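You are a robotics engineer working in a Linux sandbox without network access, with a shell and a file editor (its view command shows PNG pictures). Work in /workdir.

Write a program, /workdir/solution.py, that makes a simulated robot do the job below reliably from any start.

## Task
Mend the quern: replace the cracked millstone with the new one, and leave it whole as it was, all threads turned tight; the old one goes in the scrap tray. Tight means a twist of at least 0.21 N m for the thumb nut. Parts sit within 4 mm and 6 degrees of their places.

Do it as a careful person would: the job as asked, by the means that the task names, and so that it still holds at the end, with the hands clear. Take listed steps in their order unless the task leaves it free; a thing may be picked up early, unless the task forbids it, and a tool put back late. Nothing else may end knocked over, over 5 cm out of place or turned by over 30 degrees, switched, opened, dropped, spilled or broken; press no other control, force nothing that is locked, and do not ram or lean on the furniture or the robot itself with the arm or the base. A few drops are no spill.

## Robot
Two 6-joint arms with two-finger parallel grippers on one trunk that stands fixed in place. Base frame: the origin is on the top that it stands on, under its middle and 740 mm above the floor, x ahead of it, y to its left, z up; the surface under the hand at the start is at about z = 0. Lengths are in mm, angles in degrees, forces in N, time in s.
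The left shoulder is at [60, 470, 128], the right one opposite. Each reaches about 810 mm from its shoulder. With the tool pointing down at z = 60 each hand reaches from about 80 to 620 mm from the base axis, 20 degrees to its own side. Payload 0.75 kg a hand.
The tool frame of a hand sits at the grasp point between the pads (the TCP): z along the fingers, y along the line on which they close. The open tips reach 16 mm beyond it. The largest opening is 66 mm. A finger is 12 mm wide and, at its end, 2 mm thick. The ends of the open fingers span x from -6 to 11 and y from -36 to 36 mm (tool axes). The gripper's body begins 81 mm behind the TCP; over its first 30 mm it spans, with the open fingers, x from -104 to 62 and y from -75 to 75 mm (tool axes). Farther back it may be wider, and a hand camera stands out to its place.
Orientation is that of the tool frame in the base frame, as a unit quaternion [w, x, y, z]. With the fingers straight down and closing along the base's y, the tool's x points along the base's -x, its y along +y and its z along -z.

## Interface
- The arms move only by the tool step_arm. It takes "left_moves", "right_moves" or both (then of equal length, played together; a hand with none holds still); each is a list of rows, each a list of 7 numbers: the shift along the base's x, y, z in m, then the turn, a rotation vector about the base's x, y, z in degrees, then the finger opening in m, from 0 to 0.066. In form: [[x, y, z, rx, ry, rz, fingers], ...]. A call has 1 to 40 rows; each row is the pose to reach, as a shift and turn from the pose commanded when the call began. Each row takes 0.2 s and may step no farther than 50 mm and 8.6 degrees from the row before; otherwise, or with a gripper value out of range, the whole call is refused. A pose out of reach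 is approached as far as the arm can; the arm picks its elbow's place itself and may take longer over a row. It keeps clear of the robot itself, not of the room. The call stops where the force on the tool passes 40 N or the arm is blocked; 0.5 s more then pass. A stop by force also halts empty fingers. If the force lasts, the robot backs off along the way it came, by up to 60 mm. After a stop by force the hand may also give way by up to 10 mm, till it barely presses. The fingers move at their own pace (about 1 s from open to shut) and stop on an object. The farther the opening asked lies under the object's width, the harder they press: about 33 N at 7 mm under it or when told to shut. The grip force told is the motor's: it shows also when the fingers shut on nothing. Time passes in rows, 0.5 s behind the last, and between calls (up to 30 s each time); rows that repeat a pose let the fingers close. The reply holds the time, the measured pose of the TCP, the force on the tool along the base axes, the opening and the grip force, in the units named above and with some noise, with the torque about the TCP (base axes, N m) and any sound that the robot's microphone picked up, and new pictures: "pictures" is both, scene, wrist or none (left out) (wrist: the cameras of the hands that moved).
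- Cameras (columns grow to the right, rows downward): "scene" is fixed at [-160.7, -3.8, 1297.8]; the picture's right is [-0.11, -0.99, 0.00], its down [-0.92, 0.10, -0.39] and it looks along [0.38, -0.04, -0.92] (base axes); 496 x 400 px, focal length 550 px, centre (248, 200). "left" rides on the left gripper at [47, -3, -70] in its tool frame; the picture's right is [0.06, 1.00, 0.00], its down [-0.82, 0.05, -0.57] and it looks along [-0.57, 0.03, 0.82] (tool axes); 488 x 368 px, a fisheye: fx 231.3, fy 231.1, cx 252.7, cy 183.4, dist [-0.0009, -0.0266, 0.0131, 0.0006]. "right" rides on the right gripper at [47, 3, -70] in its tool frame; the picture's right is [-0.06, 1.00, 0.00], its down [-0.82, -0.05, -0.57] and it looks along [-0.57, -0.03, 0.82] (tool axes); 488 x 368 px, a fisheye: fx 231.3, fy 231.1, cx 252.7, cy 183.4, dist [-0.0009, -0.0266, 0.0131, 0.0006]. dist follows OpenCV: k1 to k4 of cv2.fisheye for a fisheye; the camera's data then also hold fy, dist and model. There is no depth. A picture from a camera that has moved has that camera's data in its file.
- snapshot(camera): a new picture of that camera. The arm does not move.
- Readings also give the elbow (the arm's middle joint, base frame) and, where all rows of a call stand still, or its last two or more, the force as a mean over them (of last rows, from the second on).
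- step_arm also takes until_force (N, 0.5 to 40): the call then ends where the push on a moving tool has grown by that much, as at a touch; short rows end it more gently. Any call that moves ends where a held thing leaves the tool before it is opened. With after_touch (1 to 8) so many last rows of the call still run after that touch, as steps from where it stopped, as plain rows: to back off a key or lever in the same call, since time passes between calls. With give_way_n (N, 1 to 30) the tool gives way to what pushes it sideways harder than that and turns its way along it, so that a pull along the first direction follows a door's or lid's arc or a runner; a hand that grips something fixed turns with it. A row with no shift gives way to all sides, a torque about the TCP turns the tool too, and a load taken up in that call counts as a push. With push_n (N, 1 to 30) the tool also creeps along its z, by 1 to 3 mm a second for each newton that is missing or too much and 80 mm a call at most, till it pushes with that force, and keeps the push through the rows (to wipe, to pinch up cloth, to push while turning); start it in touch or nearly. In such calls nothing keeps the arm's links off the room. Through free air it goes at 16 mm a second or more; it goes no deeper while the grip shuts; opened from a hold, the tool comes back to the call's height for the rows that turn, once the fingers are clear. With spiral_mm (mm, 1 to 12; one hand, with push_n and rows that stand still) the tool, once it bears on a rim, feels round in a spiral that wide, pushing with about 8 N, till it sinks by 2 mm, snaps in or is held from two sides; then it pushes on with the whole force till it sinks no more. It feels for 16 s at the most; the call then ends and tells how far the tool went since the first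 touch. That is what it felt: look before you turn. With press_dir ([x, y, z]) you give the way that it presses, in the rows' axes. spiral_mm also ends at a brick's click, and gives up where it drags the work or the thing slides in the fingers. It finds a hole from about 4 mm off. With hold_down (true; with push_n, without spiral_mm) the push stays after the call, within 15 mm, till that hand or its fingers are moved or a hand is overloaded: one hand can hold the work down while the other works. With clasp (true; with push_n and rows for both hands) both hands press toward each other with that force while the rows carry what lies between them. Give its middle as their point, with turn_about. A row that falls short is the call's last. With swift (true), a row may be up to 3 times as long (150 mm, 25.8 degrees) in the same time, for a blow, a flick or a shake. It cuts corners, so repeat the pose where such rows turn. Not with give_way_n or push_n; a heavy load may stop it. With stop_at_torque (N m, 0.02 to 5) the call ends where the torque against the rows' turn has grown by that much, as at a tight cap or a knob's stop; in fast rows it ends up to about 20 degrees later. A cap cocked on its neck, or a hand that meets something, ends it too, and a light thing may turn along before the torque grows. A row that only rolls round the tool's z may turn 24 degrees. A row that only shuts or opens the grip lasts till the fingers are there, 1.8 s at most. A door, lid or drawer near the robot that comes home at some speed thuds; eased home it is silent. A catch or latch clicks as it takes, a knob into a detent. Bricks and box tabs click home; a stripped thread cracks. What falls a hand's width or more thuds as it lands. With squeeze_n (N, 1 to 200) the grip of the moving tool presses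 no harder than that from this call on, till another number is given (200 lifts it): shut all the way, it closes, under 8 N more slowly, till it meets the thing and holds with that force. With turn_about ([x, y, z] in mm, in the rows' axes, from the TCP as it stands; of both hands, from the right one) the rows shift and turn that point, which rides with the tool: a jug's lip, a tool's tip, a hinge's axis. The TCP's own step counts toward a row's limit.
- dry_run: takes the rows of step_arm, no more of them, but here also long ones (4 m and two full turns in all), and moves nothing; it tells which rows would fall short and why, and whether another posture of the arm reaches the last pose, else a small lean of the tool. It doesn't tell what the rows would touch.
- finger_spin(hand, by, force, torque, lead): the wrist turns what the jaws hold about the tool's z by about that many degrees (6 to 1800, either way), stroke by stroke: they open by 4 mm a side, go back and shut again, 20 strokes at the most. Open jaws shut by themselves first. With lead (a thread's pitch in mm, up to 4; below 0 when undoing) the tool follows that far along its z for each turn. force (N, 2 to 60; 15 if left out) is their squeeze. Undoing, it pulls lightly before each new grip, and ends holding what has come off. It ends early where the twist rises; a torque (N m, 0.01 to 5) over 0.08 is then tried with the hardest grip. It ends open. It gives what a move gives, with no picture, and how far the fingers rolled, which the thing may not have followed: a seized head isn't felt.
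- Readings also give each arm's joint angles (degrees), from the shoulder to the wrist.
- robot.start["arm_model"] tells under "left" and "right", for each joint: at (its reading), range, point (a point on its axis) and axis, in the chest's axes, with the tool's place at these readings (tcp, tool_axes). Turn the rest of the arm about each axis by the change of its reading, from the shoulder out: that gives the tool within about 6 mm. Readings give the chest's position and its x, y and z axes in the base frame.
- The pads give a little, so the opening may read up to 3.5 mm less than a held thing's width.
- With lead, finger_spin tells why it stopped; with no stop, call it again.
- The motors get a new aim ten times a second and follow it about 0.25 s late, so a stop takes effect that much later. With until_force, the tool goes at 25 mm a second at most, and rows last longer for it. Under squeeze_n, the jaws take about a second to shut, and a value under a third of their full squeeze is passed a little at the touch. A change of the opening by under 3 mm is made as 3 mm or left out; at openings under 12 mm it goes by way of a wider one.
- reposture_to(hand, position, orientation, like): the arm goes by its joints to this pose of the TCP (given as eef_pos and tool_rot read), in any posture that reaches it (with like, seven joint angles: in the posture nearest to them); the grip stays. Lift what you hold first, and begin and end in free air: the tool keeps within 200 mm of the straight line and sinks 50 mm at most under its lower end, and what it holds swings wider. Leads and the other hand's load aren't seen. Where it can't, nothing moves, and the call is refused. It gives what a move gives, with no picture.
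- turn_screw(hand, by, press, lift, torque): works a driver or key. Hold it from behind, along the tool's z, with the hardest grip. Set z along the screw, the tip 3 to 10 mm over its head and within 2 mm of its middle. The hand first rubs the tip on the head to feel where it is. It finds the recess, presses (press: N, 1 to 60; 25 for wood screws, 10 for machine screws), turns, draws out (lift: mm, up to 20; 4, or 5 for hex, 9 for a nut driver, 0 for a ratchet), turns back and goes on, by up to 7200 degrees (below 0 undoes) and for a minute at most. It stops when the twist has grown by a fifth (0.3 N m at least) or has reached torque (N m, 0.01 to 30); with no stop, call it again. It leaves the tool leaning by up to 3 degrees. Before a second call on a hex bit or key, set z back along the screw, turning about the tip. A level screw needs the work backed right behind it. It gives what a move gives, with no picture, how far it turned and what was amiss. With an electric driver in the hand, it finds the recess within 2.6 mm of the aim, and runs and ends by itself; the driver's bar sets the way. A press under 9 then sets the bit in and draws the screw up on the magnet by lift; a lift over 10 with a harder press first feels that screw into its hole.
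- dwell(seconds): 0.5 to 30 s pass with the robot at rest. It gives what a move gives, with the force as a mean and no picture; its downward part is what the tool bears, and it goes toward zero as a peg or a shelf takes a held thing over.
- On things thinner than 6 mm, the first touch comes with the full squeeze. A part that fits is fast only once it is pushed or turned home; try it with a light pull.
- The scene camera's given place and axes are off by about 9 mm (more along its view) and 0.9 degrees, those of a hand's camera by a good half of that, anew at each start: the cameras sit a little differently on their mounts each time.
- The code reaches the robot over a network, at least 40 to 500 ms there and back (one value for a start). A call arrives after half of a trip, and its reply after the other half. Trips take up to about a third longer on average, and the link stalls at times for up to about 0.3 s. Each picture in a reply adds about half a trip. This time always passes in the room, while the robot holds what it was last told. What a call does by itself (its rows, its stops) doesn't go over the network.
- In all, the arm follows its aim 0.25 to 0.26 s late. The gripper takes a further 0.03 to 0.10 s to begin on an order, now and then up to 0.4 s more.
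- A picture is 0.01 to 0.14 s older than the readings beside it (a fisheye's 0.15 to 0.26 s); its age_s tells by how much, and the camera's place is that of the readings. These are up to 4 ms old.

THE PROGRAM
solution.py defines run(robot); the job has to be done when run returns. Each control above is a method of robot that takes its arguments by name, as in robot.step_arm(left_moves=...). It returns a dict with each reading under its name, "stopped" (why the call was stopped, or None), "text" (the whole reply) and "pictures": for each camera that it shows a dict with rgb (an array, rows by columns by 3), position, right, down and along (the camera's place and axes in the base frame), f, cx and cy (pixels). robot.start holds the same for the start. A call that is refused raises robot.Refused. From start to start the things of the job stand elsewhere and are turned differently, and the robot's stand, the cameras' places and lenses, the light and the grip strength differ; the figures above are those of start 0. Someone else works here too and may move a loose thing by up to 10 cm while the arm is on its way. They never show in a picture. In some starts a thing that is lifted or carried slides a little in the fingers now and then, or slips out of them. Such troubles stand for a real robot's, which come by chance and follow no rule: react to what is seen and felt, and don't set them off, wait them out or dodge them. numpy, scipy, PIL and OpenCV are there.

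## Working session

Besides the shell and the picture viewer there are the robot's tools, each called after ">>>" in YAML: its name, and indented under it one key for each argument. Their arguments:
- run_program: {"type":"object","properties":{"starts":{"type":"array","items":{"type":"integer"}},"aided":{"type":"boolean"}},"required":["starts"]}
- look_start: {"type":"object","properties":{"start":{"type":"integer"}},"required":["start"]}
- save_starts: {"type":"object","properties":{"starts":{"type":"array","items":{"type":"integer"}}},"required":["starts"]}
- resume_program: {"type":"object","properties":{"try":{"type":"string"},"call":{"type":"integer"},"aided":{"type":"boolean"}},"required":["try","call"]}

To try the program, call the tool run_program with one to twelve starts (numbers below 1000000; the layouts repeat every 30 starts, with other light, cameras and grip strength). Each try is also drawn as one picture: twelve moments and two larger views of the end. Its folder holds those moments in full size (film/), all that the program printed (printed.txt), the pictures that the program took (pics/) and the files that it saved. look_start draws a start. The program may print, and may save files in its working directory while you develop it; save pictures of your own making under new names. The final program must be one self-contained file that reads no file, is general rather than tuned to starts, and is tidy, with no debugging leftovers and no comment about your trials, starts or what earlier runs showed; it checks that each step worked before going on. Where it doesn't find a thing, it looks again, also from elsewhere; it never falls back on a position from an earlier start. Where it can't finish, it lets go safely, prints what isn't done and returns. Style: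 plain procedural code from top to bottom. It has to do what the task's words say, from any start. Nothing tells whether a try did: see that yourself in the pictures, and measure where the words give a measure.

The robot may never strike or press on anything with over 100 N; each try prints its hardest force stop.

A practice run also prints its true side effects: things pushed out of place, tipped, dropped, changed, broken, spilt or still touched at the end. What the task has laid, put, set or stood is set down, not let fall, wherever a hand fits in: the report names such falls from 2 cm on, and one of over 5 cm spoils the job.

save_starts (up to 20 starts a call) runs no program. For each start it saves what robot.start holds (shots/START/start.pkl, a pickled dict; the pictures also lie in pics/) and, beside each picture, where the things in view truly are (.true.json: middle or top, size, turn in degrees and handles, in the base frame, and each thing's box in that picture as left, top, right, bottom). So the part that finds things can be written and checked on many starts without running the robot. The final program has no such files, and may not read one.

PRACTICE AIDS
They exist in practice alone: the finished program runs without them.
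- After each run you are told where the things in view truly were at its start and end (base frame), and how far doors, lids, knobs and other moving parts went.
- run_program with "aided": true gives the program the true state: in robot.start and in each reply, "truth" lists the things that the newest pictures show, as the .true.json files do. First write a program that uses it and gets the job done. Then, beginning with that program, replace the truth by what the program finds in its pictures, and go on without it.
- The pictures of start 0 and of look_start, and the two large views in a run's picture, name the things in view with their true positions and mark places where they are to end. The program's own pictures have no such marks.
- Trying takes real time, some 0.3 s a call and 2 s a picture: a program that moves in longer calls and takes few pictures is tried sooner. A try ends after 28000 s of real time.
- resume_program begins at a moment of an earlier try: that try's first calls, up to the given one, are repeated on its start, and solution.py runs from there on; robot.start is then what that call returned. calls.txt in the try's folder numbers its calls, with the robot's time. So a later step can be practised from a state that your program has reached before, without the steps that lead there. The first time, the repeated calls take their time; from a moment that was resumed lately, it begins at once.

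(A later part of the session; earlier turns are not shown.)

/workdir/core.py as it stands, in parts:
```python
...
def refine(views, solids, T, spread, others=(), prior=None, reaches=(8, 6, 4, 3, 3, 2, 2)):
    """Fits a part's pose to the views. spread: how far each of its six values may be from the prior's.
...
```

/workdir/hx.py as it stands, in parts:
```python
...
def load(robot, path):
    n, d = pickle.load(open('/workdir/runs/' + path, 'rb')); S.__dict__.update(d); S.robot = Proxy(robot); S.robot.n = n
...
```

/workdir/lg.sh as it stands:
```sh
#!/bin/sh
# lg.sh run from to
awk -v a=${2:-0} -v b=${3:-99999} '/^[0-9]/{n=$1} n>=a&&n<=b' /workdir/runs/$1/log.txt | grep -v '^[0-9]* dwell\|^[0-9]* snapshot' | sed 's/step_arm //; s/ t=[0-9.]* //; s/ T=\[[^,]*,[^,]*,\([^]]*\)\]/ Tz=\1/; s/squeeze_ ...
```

```bash
cd /workdir && ./lg.sh 017_start0 339 412; echo ...; ./lg.sh 017_start0 476 600
```

```text
339 r rows=2 at=[309.7 -7.5 140.7] tilt=[ 0.5 -1.3] j7=115.6 F=[3.3, 4.9, 0.2] Tz= -0.01 w=29.5/32.6
340 r rows=2 at=[309.5 -7.9 135.4] tilt=[ 0.5 -1.1] j7=115.1 F=[3.0, 5.4, -0.1] Tz= 0.0 w=29.5/32.9
341 r rows=2 at=[309.7 -7.4 133.9] tilt=[ 0.6 -1.2] j7=115.0 F=[1.2, 2.2, 2.9] Tz= -0.02 w=29.5/32.9
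342 r rows=2 at=[309.9 -7.1 134. ] tilt=[ 0.9 -1.2] j7=115.1 F=[0.8, 0.7, 6.7] Tz= 0.0 w=29.5/31.9
343 r rows=2 at=[309.9 -7.2 134. ] tilt=[ 1.1 -1.2] j7=115.4 F=[-2.7, -0.1, 7.0] Tz= 0.01 w=29.5/32.7
344 r rows=2 at=[310. -7.2 134. ] tilt=[ 1.1 -1.3] j7=115.7 F=[0.6, 0.5, 8.8] Tz= 0.01 w=29.5/33.2
345 r rows=2 at=[310. -7.2 134.1] tilt=[ 1.2 -1.3] j7=115.7 F=[0.7, 2.3, 2.2] Tz= 0.0 w=29.5/33.2
 blocked True 117.45525494522886
 truth quern crank [311.0, -8.0, 140.0] yaw -47.0 tilt 2
 truth millstone [309.0, -6.0, 94.0] yaw -48.0 tilt 0
346 r rows=2 at=[310.1 -6.9 134. ] tilt=[ 1.3 -1.4] j7=115.7 F=[1.5, 2.8, 1.6] Tz= 0.0 w=52.5/0.1
347 r rows=4 at=[309.3 -8.2 182.6] tilt=[ 1.7 -1.6] j7=115.6 F=[-3.7, -6.4, -2.2] Tz= 0.0 w=52.5/0.1
 crank seen 0.48 [309. -5.6 117.4] yaw -46.7 tilt 0.6 change [-0.3 0.2 -0.3 0. 0. -0.4]
 truth quern crank [311.0, -8.0, 140.0] yaw -47.0 tilt 0
 truth quern base [316.0, -14.0, 75.0] yaw -48.0 tilt 0
 CHECKPOINT crank_on 349
350 r rows=2 at=[309. -8.3 193.1] tilt=[ 1.7 -1.6] j7=115.6 F=[-3.3, -6.5, -3.2] Tz= 0.02 w=52.5/0.1
351 r rows=20 at=[ 422.1 -233.7 198.5] tilt=[ 0.6 -0.4] j7=3.2 F=[4.6, 3.4, 1.5] Tz= -0.01 w=52.5/0.0
352 r rows=1 at=[ 425.3 -242.4 198.9] tilt=[ 0.4 -0.3] j7=-0.6 F=[5.3, 3.6, 0.3] Tz= -0.01 w=52.5/0.0
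353 r rows=7 at=[ 425.1 -242.1 116.4] tilt=[ 0.2 -0. ] j7=-0.5 F=[1.1, -0.1, 2.5] Tz= -0.01 w=52.5/0.0
 thumb nut seen 0.74 [ 424.3 -241.4 11.1] yaw -0.0 tilt 0.7 change [ 1.3 0.6 0.1 0.4 -0.6 0. ]
356 r rows=6 at=[ 425. -240.4 54.7] tilt=[ 0.3 -0.5] j7=-0.2 F=[-0.1, -0.5, 1.4] Tz= -0.01 w=52.5/0.0
 thumb nut seen 0.71 [ 424.6 -240.7 10.4] yaw 0.9 tilt 0.9 change [ 0.3 0.6 -0.7 -0.1 -0.2 0.9]
359 r rows=5 at=[ 424.3 -240. 29. ] tilt=[ 0. -0.5] j7=-0.8 F=[1.9, -0.6, 0.8] Tz= -0.03 w=52.5/0.0
 thumb nut seen 0.92 [ 425.3 -240.3 9.2] yaw 0.8 tilt 1.5 change [ 0.7 0.4 -1.2 0. -0.7 -0.1]
362squeeze_n=20 r rows=2 at=[ 424. -240.3 26.9] tilt=[ 0.1 -0.6] j7=-1.3 F=[2.4, 2.1, 4.8] Tz= 0.05 w=29.1/17.4
363 r rows=3 at=[ 420.9 -242.8 32.8] tilt=[-0.3 -0.1] j7=-1.3 F=[1.4, 0.2, -3.8] Tz= 0.01 w=29.1/17.7
364 r rows=5 at=[ 423.1 -240. 52.8] tilt=[-0. -0.2] j7=-1.2 F=[1.5, 2.0, -3.3] Tz= -0.01 w=29.1/18.4
 thumb nut seen 0.84 [ 426.1 -238. 36.3] yaw 0.7 tilt 1.3 change [ 0.2 1. -1.2 -0.4 0.3 -0. ]
 truth thumb nut [423.0, -240.0, 46.0] yaw -167.0 tilt 1
367 r rows=7 at=[ 423.6 -238.2 197.2] tilt=[ 0.3 -0.6] j7=-1.3 F=[0.1, 0.8, -2.6] Tz= 0.02 w=29.1/17.4
368 r rows=13 at=[308.6 -5.6 195.1] tilt=[-0.3 0.3] j7=7.6 F=[-3.9, -6.3, -3.4] Tz= -0.03 w=29.1/18.3
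369 r rows=3 at=[309.5 -5. 168.9] tilt=[-0.4 0.2] j7=7.4 F=[4.9, 8.7, 1.8] Tz= 0.0 w=29.1/17.7
370 reposture_tohand=right r rows=0 at=[309.4 -5.4 169.4] tilt=[-0.4 0.2] j7=7.3 F=[4.2, 9.2, 1.7] Tz= -0.03 w=29.1/18.0
371 r rows=9 at=[309.4 -7.1 169.9] tilt=[-0.4 -0. ] j7=-159.9 F=[3.7, 5.0, 0.1] Tz= -0.04 w=29.1/18.1
 thumb nut seen 0.74 [308.4 -7.4 151.3] yaw -171.4 tilt 0.3 change [-0.1 0.4 0.1 0.4 -0.4 -0. ]
 CHECKPOINT nut_over 373
374 r rows=3 at=[309. -6.3 162.8] tilt=[-0.3 0. ] j7=-160.2 F=[4.9, 7.9, 1.5] Tz= 0.0 w=29.1/17.5
375 r rows=2 at=[309. -6.4 163. ] tilt=[-0.3 0. ] j7=-160.2 F=[4.7, 7.7, 1.6] Tz= 0.03 w=29.1/17.8
376 r rows=2 at=[308.9 -6.9 164.2] tilt=[-0.4 -0.1] j7=-159.8 F=[-0.6, -1.2, -2.5] Tz= 0.05 w=29.1/17.7
377 r rows=2 at=[309.7 -5.8 164.4] tilt=[-0.2 -0.5] j7=-159.7 F=[1.1, 2.8, 1.1] Tz= 0.01 w=29.1/17.9
 thumb nut seen 0.87 [308.8 -6.2 145.9] yaw -171.4 tilt 1.2 change [ 0.3 0.3 0.4 0.8 -0.4 0. ]
 hover [-0.4 -0.9 -1.7 -1. 0.7 -0. ]
380 r rows=2 at=[309.8 -6.4 166.8] tilt=[-0.8 -0.3] j7=-159.5 F=[-4.4, -6.7, -3.3] Tz= 0.02 w=29.1/17.8
381 r rows=2 at=[309.4 -5.5 166.6] tilt=[-0.5 -0.2] j7=-159.4 F=[0.2, 1.0, 1.3] Tz= -0.02 w=29.1/17.5
382 r rows=2 at=[310.1 -5.6 163.7] tilt=[-0.8 0.1] j7=-159.9 F=[0.7, 0.5, 0.5] Tz= -0.01 w=29.1/17.9
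383 r rows=2 at=[309.5 -6.7 159.8] tilt=[-1.6 0.4] j7=-160.0 F=[-2.0, -3.3, -1.3] Tz= -0.01 w=29.1/18.1
384 r rows=2 at=[309.3 -6.8 160.5] tilt=[-1.6 0.5] j7=-159.6 F=[-3.5, -6.9, -3.1] Tz= 0.01 w=29.1/17.8
385 r rows=2 at=[309.7 -6.2 162.6] tilt=[-1.5 0.4] j7=-159.7 F=[0.0, -0.2, -2.2] Tz= -0.06 w=29.1/17.3
 thumb nut seen 0.89 [308.8 -6.8 144.8] yaw -171.5 tilt 0.3 change [ 0.1 0.1 0.2 0.4 -0.2 0. ]
 hover [-0.4 0.1 -0.7 -0.2 0.1 -0. ]
 truth thumb nut [311.0, -7.0, 153.0] yaw 21.0 tilt 1
 truth quern base [316.0, -14.0, 75.0] yaw -48.0 tilt 0
388 r rows=2 at=[309.3 -5.3 157.6] tilt=[-2. 0.6] j7=-159.7 F=[-3.0, -4.8, -2.5] Tz= 0.02 w=29.1/17.1
389 r rows=2 at=[309.8 -5.1 153.6] tilt=[-1.4 0.3] j7=-159.8 F=[4.9, 7.3, 2.4] Tz= -0.01 w=29.1/17.2
390 r rows=2 at=[308.9 -6.2 149.2] tilt=[-1.7 0.7] j7=-159.7 F=[4.1, 7.5, 1.8] Tz= 0.02 w=29.1/17.3
391 r rows=2 at=[308.8 -6.2 149.2] tilt=[-1.6 0.5] j7=-159.6 F=[3.4, 5.4, -0.9] Tz= -0.01 w=29.1/17.8
392 r rows=2 at=[308.8 -6.2 149.1] tilt=[-1.3 0.4] j7=-159.7 F=[0.0, 1.3, 9.0] Tz= 0.0 w=29.1/17.1
393 r rows=2 at=[308.8 -6.2 149.1] tilt=[-1.3 0.4] j7=-159.7 F=[-1.8, -1.9, 4.5] Tz= -0.04 w=29.1/17.6
 blocked True 7.793747338186236
 thumb nut seen 0.95 [307.9 -6.9 130.9] yaw -171.5 tilt 1.3 change [ 0.1 0. -0.1 0.9 -0.3 -0. ]
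 truth thumb nut [310.0, -7.0, 140.0] yaw 22.0 tilt 0
 CHECKPOINT nut_on 395
396 r rows=8 at=[308.7 -5.9 148. ] tilt=[-1.4 0.3] j7=-0.1 F=[-1.4, -2.5, 0.9] Tz= 0.04 w=29.1/17.7
397 r rows=8 at=[308.7 -6.2 147.4] tilt=[-1.5 0.4] j7=159.7 F=[-1.1, -3.8, 0.2] Tz= 0.04 w=29.1/17.3
 thumb nut seen 0.82 [308.5 -7.1 129.7] yaw -131.0 tilt 1.6 change [ 0.3 0.2 0.5 0.3 -0.5 -0. ]
 truth thumb nut [310.0, -7.0, 138.0] yaw 65.0 tilt 0
 truth quern base [316.0, -14.0, 75.0] yaw -48.0 tilt 0
400 r rows=2 at=[309. -7.1 145.6] tilt=[-2. 0.4] j7=160.2 F=[-1.9, -3.2, -0.4] Tz= -0.04 w=44.0/0.0
401 r rows=9 at=[309.5 -6.3 146.1] tilt=[-1.7 0.2] j7=0.8 F=[-1.3, -3.5, -0.8] Tz= -0.01 w=44.0/0.0
402 r rows=9 at=[309.3 -7. 144.6] tilt=[-1.9 0.4] j7=-159.3 F=[-2.8, -3.9, -0.7] Tz= 0.0 w=44.0/0.0
403 r rows=3 at=[308.4 -6.6 147.7] tilt=[-0.5 -0.1] j7=-159.9 F=[4.0, 8.5, 1.1] Tz= 0.01 w=44.0/0.1
404 r rows=2 at=[307.5 -7.4 148.9] tilt=[-0.1 0.2] j7=-159.8 F=[3.7, 8.1, 1.2] Tz= 0.0 w=44.0/0.1
 thumb nut seen 0.80 [308.1 -6.8 129.6] yaw -131.1 tilt 1.5 change [-0.5 0.4 -0.2 -0. -0. -0. ]
407squeeze_n=6 r rows=2 at=[307.3 -8.1 149.5] tilt=[0.2 0.3] j7=-159.7 F=[4.3, 6.4, -0.4] Tz= 0.06 w=28.9/6.9
 CHECKPOINT s0 407
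408 r rows=8 at=[308.9 -6.1 149.5] tilt=[ 0.9 -0.2] j7=-0.0 F=[6.6, 11.1, 0.9] Tz= -0.01 w=28.8/6.4
409 r rows=8 at=[308.4 -7.6 150.6] tilt=[0.6 0.1] j7=159.6 F=[5.6, 8.1, -0.4] Tz= 0.02 w=28.8/6.8
 0 from 6.978574112703299 twist 0.02
 truth thumb nut [310.0, -7.0, 137.0] yaw 103.0 tilt 0
 truth quern crank [311.0, -8.0, 140.0] yaw -47.0 tilt 0
 truth quern base [316.0, -14.0, 75.0] yaw -48.0 tilt 0
412 r rows=2 at=[307.8 -8.9 150.7] tilt=[0.2 0.2] j7=160.2 F=[0.6, 1.2, -1.6] Tz= 0.0 w=43.8/0.1
...
 thumb nut seen 0.73 [306.5 -12.3 123.9] yaw -130.3 tilt 1.5 change [ 0.1 -0. -1.3 -0. -0. -0. ]
477squeeze_n=6 r rows=2 at=[306.7 -12.9 144.2] tilt=[-0.2 0. ] j7=-159.7 F=[-2.0, -5.0, 2.0] Tz= 0.0 w=29.1/5.7
 CHECKPOINT s5 477
478 r rows=8 at=[307.7 -10.8 143.5] tilt=[ 0.3 -0.4] j7=-0.1 F=[0.2, -0.1, -0.2] Tz= 0.04 w=28.9/4.3
479 r rows=8 at=[307.4 -13.3 143. ] tilt=[-0.8 -0.1] j7=159.7 F=[-2.2, -6.7, 0.7] Tz= 0.04 w=28.9/4.6
 5 from 1.2135957422459427 twist 0.04
 truth thumb nut [308.0, -13.0, 131.0] yaw 74.0 tilt 0
 truth quern crank [310.0, -14.0, 140.0] yaw -47.0 tilt 0
 truth quern base [315.0, -20.0, 75.0] yaw -47.0 tilt 0
482 r rows=2 at=[307.2 -12.2 143. ] tilt=[-0.5 -0.1] j7=160.0 F=[-1.0, -2.0, -0.5] Tz= 0.05 w=43.9/0.0
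483 r rows=9 at=[306.2 -10.1 140.6] tilt=[-0. -0.4] j7=0.3 F=[1.6, 3.5, 1.9] Tz= -0.02 w=43.9/0.1
484 r rows=9 at=[304.7 -11.5 143.3] tilt=[-0.5 0.1] j7=-159.9 F=[-1.9, -4.6, -1.9] Tz= 0.02 w=43.9/0.2
485 r rows=2 at=[304.9 -10.7 142.9] tilt=[0. 0.] j7=-160.2 F=[4.1, 7.0, 1.5] Tz= -0.03 w=43.9/0.0
486 r rows=2 at=[305.2 -12.7 142.9] tilt=[0. 0.] j7=-160.5 F=[4.2, 7.5, 1.9] Tz= 0.0 w=43.9/0.0
 thumb nut seen 0.82 [306.8 -12.2 123. ] yaw -130.5 tilt 1.5 change [-0.1 0.2 -1. -0. -0. -0. ]
489squeeze_n=6 r rows=2 at=[306. -13.8 143.1] tilt=[0.1 0.2] j7=-160.5 F=[1.7, 2.4, -0.9] Tz= -0.01 w=29.6/6.0
 CHECKPOINT s6 489
490 r rows=9 at=[309.5 -13.5 144. ] tilt=[ 0.6 -0.5] j7=-1.1 F=[4.0, 4.6, 0.5] Tz= 0.1 w=29.8/6.7
491 r rows=9 at=[308.2 -23. 145.1] tilt=[-1.6 0.6] j7=159.0 F=[-3.2, -6.7, 6.9] Tz= 0.06 w=11.3/7.0 STOPPED stopped in row 9 (right hand): the held thing left the tool; the commanded pose is now the measured one
 6 from 0.25654319111463053 twist 0.06
 truth thumb nut [310.0, -1.0, 130.0] yaw 2.0 tilt 0
 truth quern crank [311.0, -2.0, 140.0] yaw -53.0 tilt 0
 truth quern base [315.0, -9.0, 75.0] yaw -54.0 tilt 0
494 r rows=2 at=[310.2 -24. 145.2] tilt=[-1.8 0.4] j7=159.0 F=[-2.8, -2.6, -0.5] Tz= 0.03 w=44.2/0.1
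495 r rows=20 at=[309.2 -15.6 161.4] tilt=[0.1 0.6] j7=41.6 F=[-4.4, -7.1, -2.4] Tz= -0.02 w=44.2/0.0
496 r rows=6 at=[307.7 -12.9 166.8] tilt=[0.2 0.8] j7=7.4 F=[-4.1, -6.3, -2.4] Tz= -0.04 w=44.2/0.0
 thumb nut seen 0.88 [308.3 0.4 122.7] yaw -136.7 tilt 1.5 change [ 0.4 -0. 0. 0. 0. 0. ]
499 r rows=9 at=[308.5 -11.3 163.3] tilt=[-0.3 0.4] j7=-160.0 F=[1.0, 2.1, 0.6] Tz= 0.01 w=44.2/0.0
500 r rows=6 at=[306.1 -1.6 142.5] tilt=[-0.7 0.4] j7=-159.5 F=[-1.6, -2.4, 0.7] Tz= 0.02 w=44.2/0.2
501 r rows=2 at=[307.2 0.4 141.5] tilt=[-0.4 0.2] j7=-159.2 F=[-1.6, -1.1, 0.8] Tz= 0.05 w=44.2/0.1
 thumb nut seen 0.82 [307.9 -0.2 122.7] yaw -136.8 tilt 1.5 change [-0.1 -0.1 -0.1 0. -0. -0. ]
504 r rows=2 at=[307.2 -0. 137.9] tilt=[-0.4 0.2] j7=-159.3 F=[3.8, 7.4, 4.5] Tz= -0.01 w=44.2/0.1
505 r rows=2 at=[306.8 -0.9 138.1] tilt=[-0.4 0.2] j7=-159.0 F=[4.3, 8.0, 0.3] Tz= 0.03 w=44.2/0.2
506 r rows=2 at=[306.8 -1.7 140.3] tilt=[-0.3 0.1] j7=-158.9 F=[4.8, 8.6, 2.4] Tz= 0.01 w=44.2/0.1
507 r rows=2 at=[307. -1.5 140.9] tilt=[-0.2 -0.1] j7=-159.4 F=[3.0, 5.5, -0.1] Tz= 0.0 w=44.2/0.1
 thumb nut seen 0.76 [307.9 -0.3 122.7] yaw -136.9 tilt 1.5 change [ 0. -0. 0.1 -0. -0. -0. ]
510squeeze_n=6 r rows=2 at=[307. -1.7 142.6] tilt=[-0.1 -0.2] j7=-159.3 F=[-0.9, 1.2, -1.8] Tz= -0.05 w=28.7/8.1
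 CHECKPOINT s7 510
511 r rows=8 at=[309.1 -0.4 145.8] tilt=[1. 0.4] j7=-0.7 F=[4.5, 5.9, 2.0] Tz= 0.08 w=29.4/5.6
512 r rows=8 at=[308.3 -2.6 143.6] tilt=[ 0.3 -0.3] j7=159.0 F=[0.4, 0.1, -1.9] Tz= 0.08 w=29.8/6.9
 7 from 0.2461437875204382 twist 0.08
 truth thumb nut [309.0, -2.0, 130.0] yaw -3.0 tilt 0
 truth quern crank [311.0, -3.0, 139.0] yaw -54.0 tilt 0
 truth quern base [315.0, -10.0, 75.0] yaw -54.0 tilt 0
515 r rows=2 at=[308.5 -2.6 144.1] tilt=[ 0.3 -0.3] j7=160.0 F=[0.0, 0.2, -1.6] Tz= 0.02 w=43.6/0.1
516 r rows=8 at=[306.5 -1.5 147.9] tilt=[0.9 0.3] j7=0.0 F=[-0.1, -1.1, -1.1] Tz= 0.05 w=43.6/0.0
517 r rows=3 at=[308.2 0.4 143.7] tilt=[0.5 0.3] j7=0.3 F=[-4.0, -6.2, -1.5] Tz= 0.01 w=43.6/0.2
518 r rows=2 at=[309.2 0.2 143.4] tilt=[ 0. -0.2] j7=0.3 F=[-3.1, -5.9, -2.0] Tz= -0.02 w=43.6/0.1
519 r rows=2 at=[307.9 1.6 143. ] tilt=[ 0.2 -0.3] j7=0.2 F=[0.3, -0.8, 2.2] Tz= 0.04 w=43.6/0.1
520 r rows=2 at=[307.8 1.6 141.5] tilt=[ 0.1 -0.2] j7=0.1 F=[1.6, 2.6, 2.0] Tz= 0.0 w=43.6/0.0
521 r rows=2 at=[308.1 -0.3 140.5] tilt=[-0.3 0.1] j7=0.1 F=[-2.9, -4.6, -2.6] Tz= 0.0 w=43.6/0.1
 thumb nut seen 0.83 [308.5 -0. 122.2] yaw -137.7 tilt 1.5 change [ 0. 0.2 -0.3 -0. 0. 0. ]
524 r rows=2 at=[308.7 -0.5 140.7] tilt=[-0.4 0.1] j7=0.2 F=[-4.4, -7.0, 0.4] Tz= 0.08 w=28.4/33.1
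 CHECKPOINT final 524
525 r rows=1 at=[308.7 -0.5 140.6] tilt=[-0.5 0.2] j7=0.3 F=[0.3, -1.2, 1.4] Tz= 0.39 w=28.4/33.4
 0 -0.272552044462542 0.39
 truth thumb nut [309.0, -2.0, 130.0] yaw -3.0 tilt 0
 truth quern base [315.0, -10.0, 75.0] yaw -54.0 tilt 0
528 r rows=1 at=[308.7 -0.5 140.6] tilt=[-0.4 0.1] j7=2.9 F=[1.2, 2.1, 3.3] Tz= 0.48 w=28.4/33.1
 1 -2.9386095253997895 0.48
 truth thumb nut [309.0, -2.0, 130.0] yaw -6.0 tilt 0
 truth quern base [315.0, -10.0, 75.0] yaw -54.0 tilt 0
531 r rows=1 at=[308.7 -0.5 140.6] tilt=[-0.4 0.1] j7=5.4 F=[-1.0, -3.0, 0.0] Tz= 0.56 w=28.4/32.3
 2 -5.3927360988686965 0.56
 truth thumb nut [309.0, -2.0, 130.0] yaw -8.0 tilt 0
 truth quern base [315.0, -10.0, 75.0] yaw -55.0 tilt 0
534 r rows=1 at=[308.8 -0.5 140.6] tilt=[-0.3 0.2] j7=8.8 F=[1.1, 0.7, 1.9] Tz= 0.44 w=28.7/32.4
 3 -8.84606861897041 0.44
 truth thumb nut [309.0, -2.0, 130.0] yaw -9.0 tilt 0
 truth quern base [315.0, -10.0, 75.0] yaw -55.0 tilt 0
537 r rows=1 at=[309.3 0.2 140.6] tilt=[-0.3 0. ] j7=12.8 F=[2.7, 2.4, 4.4] Tz= 0.42 w=28.9/32.7
 4 -12.783526741705582 0.42
 truth thumb nut [309.0, -2.0, 130.0] yaw -9.0 tilt 0
 truth quern base [315.0, -10.0, 75.0] yaw -55.0 tilt 0
540 r rows=1 at=[309.4 0.2 140.6] tilt=[-0.2 0.1] j7=16.0 F=[0.0, 0.8, 1.6] Tz= 0.38 w=28.9/33.4
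 5 -15.998992297556004 0.38
 truth thumb nut [309.0, -2.0, 130.0] yaw -10.0 tilt 0
 truth quern base [315.0, -10.0, 75.0] yaw -55.0 tilt 0
543 r rows=1 at=[309.5 0.1 140.6] tilt=[-0.2 0.2] j7=19.3 F=[1.1, 1.4, 3.7] Tz= 0.31 w=29.0/32.7
 6 -19.257389871409227 0.31
 truth thumb nut [309.0, -2.0, 130.0] yaw -10.0 tilt 0
 truth quern base [315.0, -10.0, 75.0] yaw -55.0 tilt 0
546 r rows=1 at=[309.8 0.3 140.5] tilt=[-0. 0.1] j7=22.9 F=[0.7, 0.2, 1.4] Tz= 0.25 w=28.9/33.0
 7 -22.917108154152025 0.25
 truth thumb nut [309.0, -2.0, 130.0] yaw -10.0 tilt 0
 truth quern base [315.0, -10.0, 75.0] yaw -55.0 tilt 0
549 r rows=1 at=[310.1 0.5 140.5] tilt=[ 0.1 -0.1] j7=26.7 F=[2.6, 5.3, 6.2] Tz= 0.21 w=28.7/32.9
 8 -26.651988261978758 0.21
 truth thumb nut [309.0, -2.0, 130.0] yaw -10.0 tilt 0
 truth quern base [315.0, -10.0, 75.0] yaw -55.0 tilt 0
552 r rows=1 at=[309.5 -0.1 140.5] tilt=[-0.1 0. ] j7=30.5 F=[-1.9, -2.6, 0.3] Tz= 0.05 w=28.4/33.2
 9 -30.494415766981543 0.05
 truth thumb nut [309.0, -2.0, 130.0] yaw -10.0 tilt 0
 truth quern base [315.0, -10.0, 75.0] yaw -55.0 tilt 0
555 r rows=1 at=[309.7 -0. 140.4] tilt=[-0.1 -0. ] j7=32.9 F=[1.6, 3.3, 5.4] Tz= 0.31 w=28.3/32.9
 10 -32.87065667858448 0.31
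 truth thumb nut [309.0, -2.0, 130.0] yaw -11.0 tilt 0
 truth quern base [315.0, -10.0, 75.0] yaw -55.0 tilt 0
558 r rows=1 at=[309.8 0. 140.4] tilt=[-0. -0.] j7=34.9 F=[1.5, 0.7, 2.7] Tz= 0.4 w=28.3/32.6
 11 -34.859967367034216 0.4
 truth thumb nut [309.0, -2.0, 130.0] yaw -11.0 tilt 0
 truth quern base [315.0, -10.0, 75.0] yaw -55.0 tilt 0
561 r rows=2 at=[309.9 0.1 140.2] tilt=[ 0. -0.] j7=37.7 F=[1.6, 2.9, 1.6] Tz= 0.0 w=44.2/0.1
562 r rows=6 at=[308.4 -3.3 205.1] tilt=[-0.3 0.1] j7=37.6 F=[-4.8, -7.1, -3.4] Tz= -0.01 w=44.2/0.1
563 r rows=20 at=[ 295.9 -373.8 253.1] tilt=[ 0.8 -1.7] j7=18.6 F=[2.5, 1.2, 1.0] Tz= -0.03 w=44.2/0.0
564 r rows=4 at=[ 291.1 -436.2 259.5] tilt=[ 0.4 -1.6] j7=8.4 F=[4.0, 0.3, 2.0] Tz= -0.05 w=44.2/0.1
 calls 564 real 497 cpu 4
```

```bash
cd /workdir && export OMP_NUM_THREADS=1 && cat > t13.py <<'EOF'
from dims import *
def base(v): return refine([v],BASE,v.state['quern base'][0],[4,4,2,0.2,0.2,3],[(STONE,v.state['quern base'][0]@up(54))])[0]
its=[]
for run,ns in (('015_start0',(92,97,116,139,187,190,194)),('017_start0',(349,373,379,387,406,421,434))):
    V=pickle.load(open(f'runs/{run}/views.pkl','rb'))
    for n in ns:
        v=min(V,key=lambda v:abs(v.n-n)); B=base(v); o=[(BASE,B)]+([(NUT,v.state['thumb nut'][0])] if not 180<n<360 else [])
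        T,sh=refine([v],CRANK,B@up(CRANK_SEAT),[1,1,3,1,1,3],o)
        T2,sh2=refine([v],CRANK[:3],B@up(CRANK_SEAT),[1,1,3,1,1,3],o+[(CRANK[3:],T)])
        print(v.n,round(sh,2),gap(inv(B@up(CRANK_SEAT))@T,np.eye(4)),round(sh2,2),gap(inv(B@up(CRANK_SEAT))@T2,np.eye(4)), 'basez',B[2,3].round(1),'cam',(v.at[2,3]).round())
EOF
python3 t13.py; python3 vw.py 016_start0 311 317 338 346 -c 2 -s 2.6 -x 100 0 400 368 -o
```

```text
92 0.8 [0.1 0.4 0.1 0.2 0.4 0. ] 0.82 [ 0.2  0.3  0.  -0.2  0.1  0.1] basez 10.5 cam 244.0
97 0.82 [-0.  -0.2 -0.2 -0.   0.1 -0.1] 0.84 [ 0.1 -0.2 -0.4  0.1 -0.  -0. ] basez 10.2 cam 213.0
116 0.81 [ 0.  -0.1 -0.1 -0.   0.1 -0.1] 0.84 [ 0.1 -0.1 -0.4  0.1 -0.1 -0. ] basez 10.2 cam 214.0
139 0.75 [ 0.1 -0.2  0.   0.   0.2 -0.1] 0.74 [ 0.2 -0.2 -0.2  0.1 -0.  -0.1] basez 10.0 cam 216.0
187 0.79 [ 0.6 -0.  -1.1 -0.1  0.2 -0.1] 0.88 [ 0.4 -0.  -0.4 -0.   0.1 -0.1] basez 10.6 cam 247.0
190 0.71 [ 0.5 -0.  -1.4 -0.1  0.3 -0.1] 0.82 [ 0.3 -0.  -0.7 -0.   0.1 -0.2] basez 10.5 cam 224.0
194 0.7 [ 0.4 -0.1 -0.5 -0.1  0.2 -0.3] 0.89 [ 0.4 -0.1 -0.7  0.   0.4 -0.3] basez 10.3 cam 201.0
349 0.79 [ 0.2  0.5 -1.5 -0.2 -0.2  0.4] 0.82 [ 0.1  0.5 -1.2 -0.3 -0.   0.4] basez 10.5 cam 252.0
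373 0.72 [-0.5  0.7 -0.5 -0.2  0.   0.4] 0.74 [-0.4  0.5 -1.1 -0.2 -0.1  0.6] basez 11.2 cam 239.0
379 0.78 [-0.5  0.7 -0.4 -0.1  0.1  0.5] 0.73 [-0.4  0.6 -0.7 -0.1 -0.1  0.6] basez 11.0 cam 234.0
387 0.74 [-0.6  0.5 -0.2  0.  -0.1  0.5] 0.76 [-0.4  0.5 -0.4 -0.  -0.2  0.5] basez 10.9 cam 231.0
406 0.62 [-0.6  0.5  0.2  0.1 -0.1  0.6] 0.63 [-0.4  0.4 -0.1 -0.  -0.2  0.7] basez 10.3 cam 218.0
421 0.66 [-0.5  0.3  0.   0.   0.   0.5] 0.67 [-0.4  0.2 -0.2  0.  -0.   0.6] basez 10.5 cam 218.0
434 0.71 [-0.3  0.3  0.   0.   0.   0.6] 0.73 [-0.2  0.2 -0.2 -0.   0.   0.7] basez 10.5 cam 217.0
```

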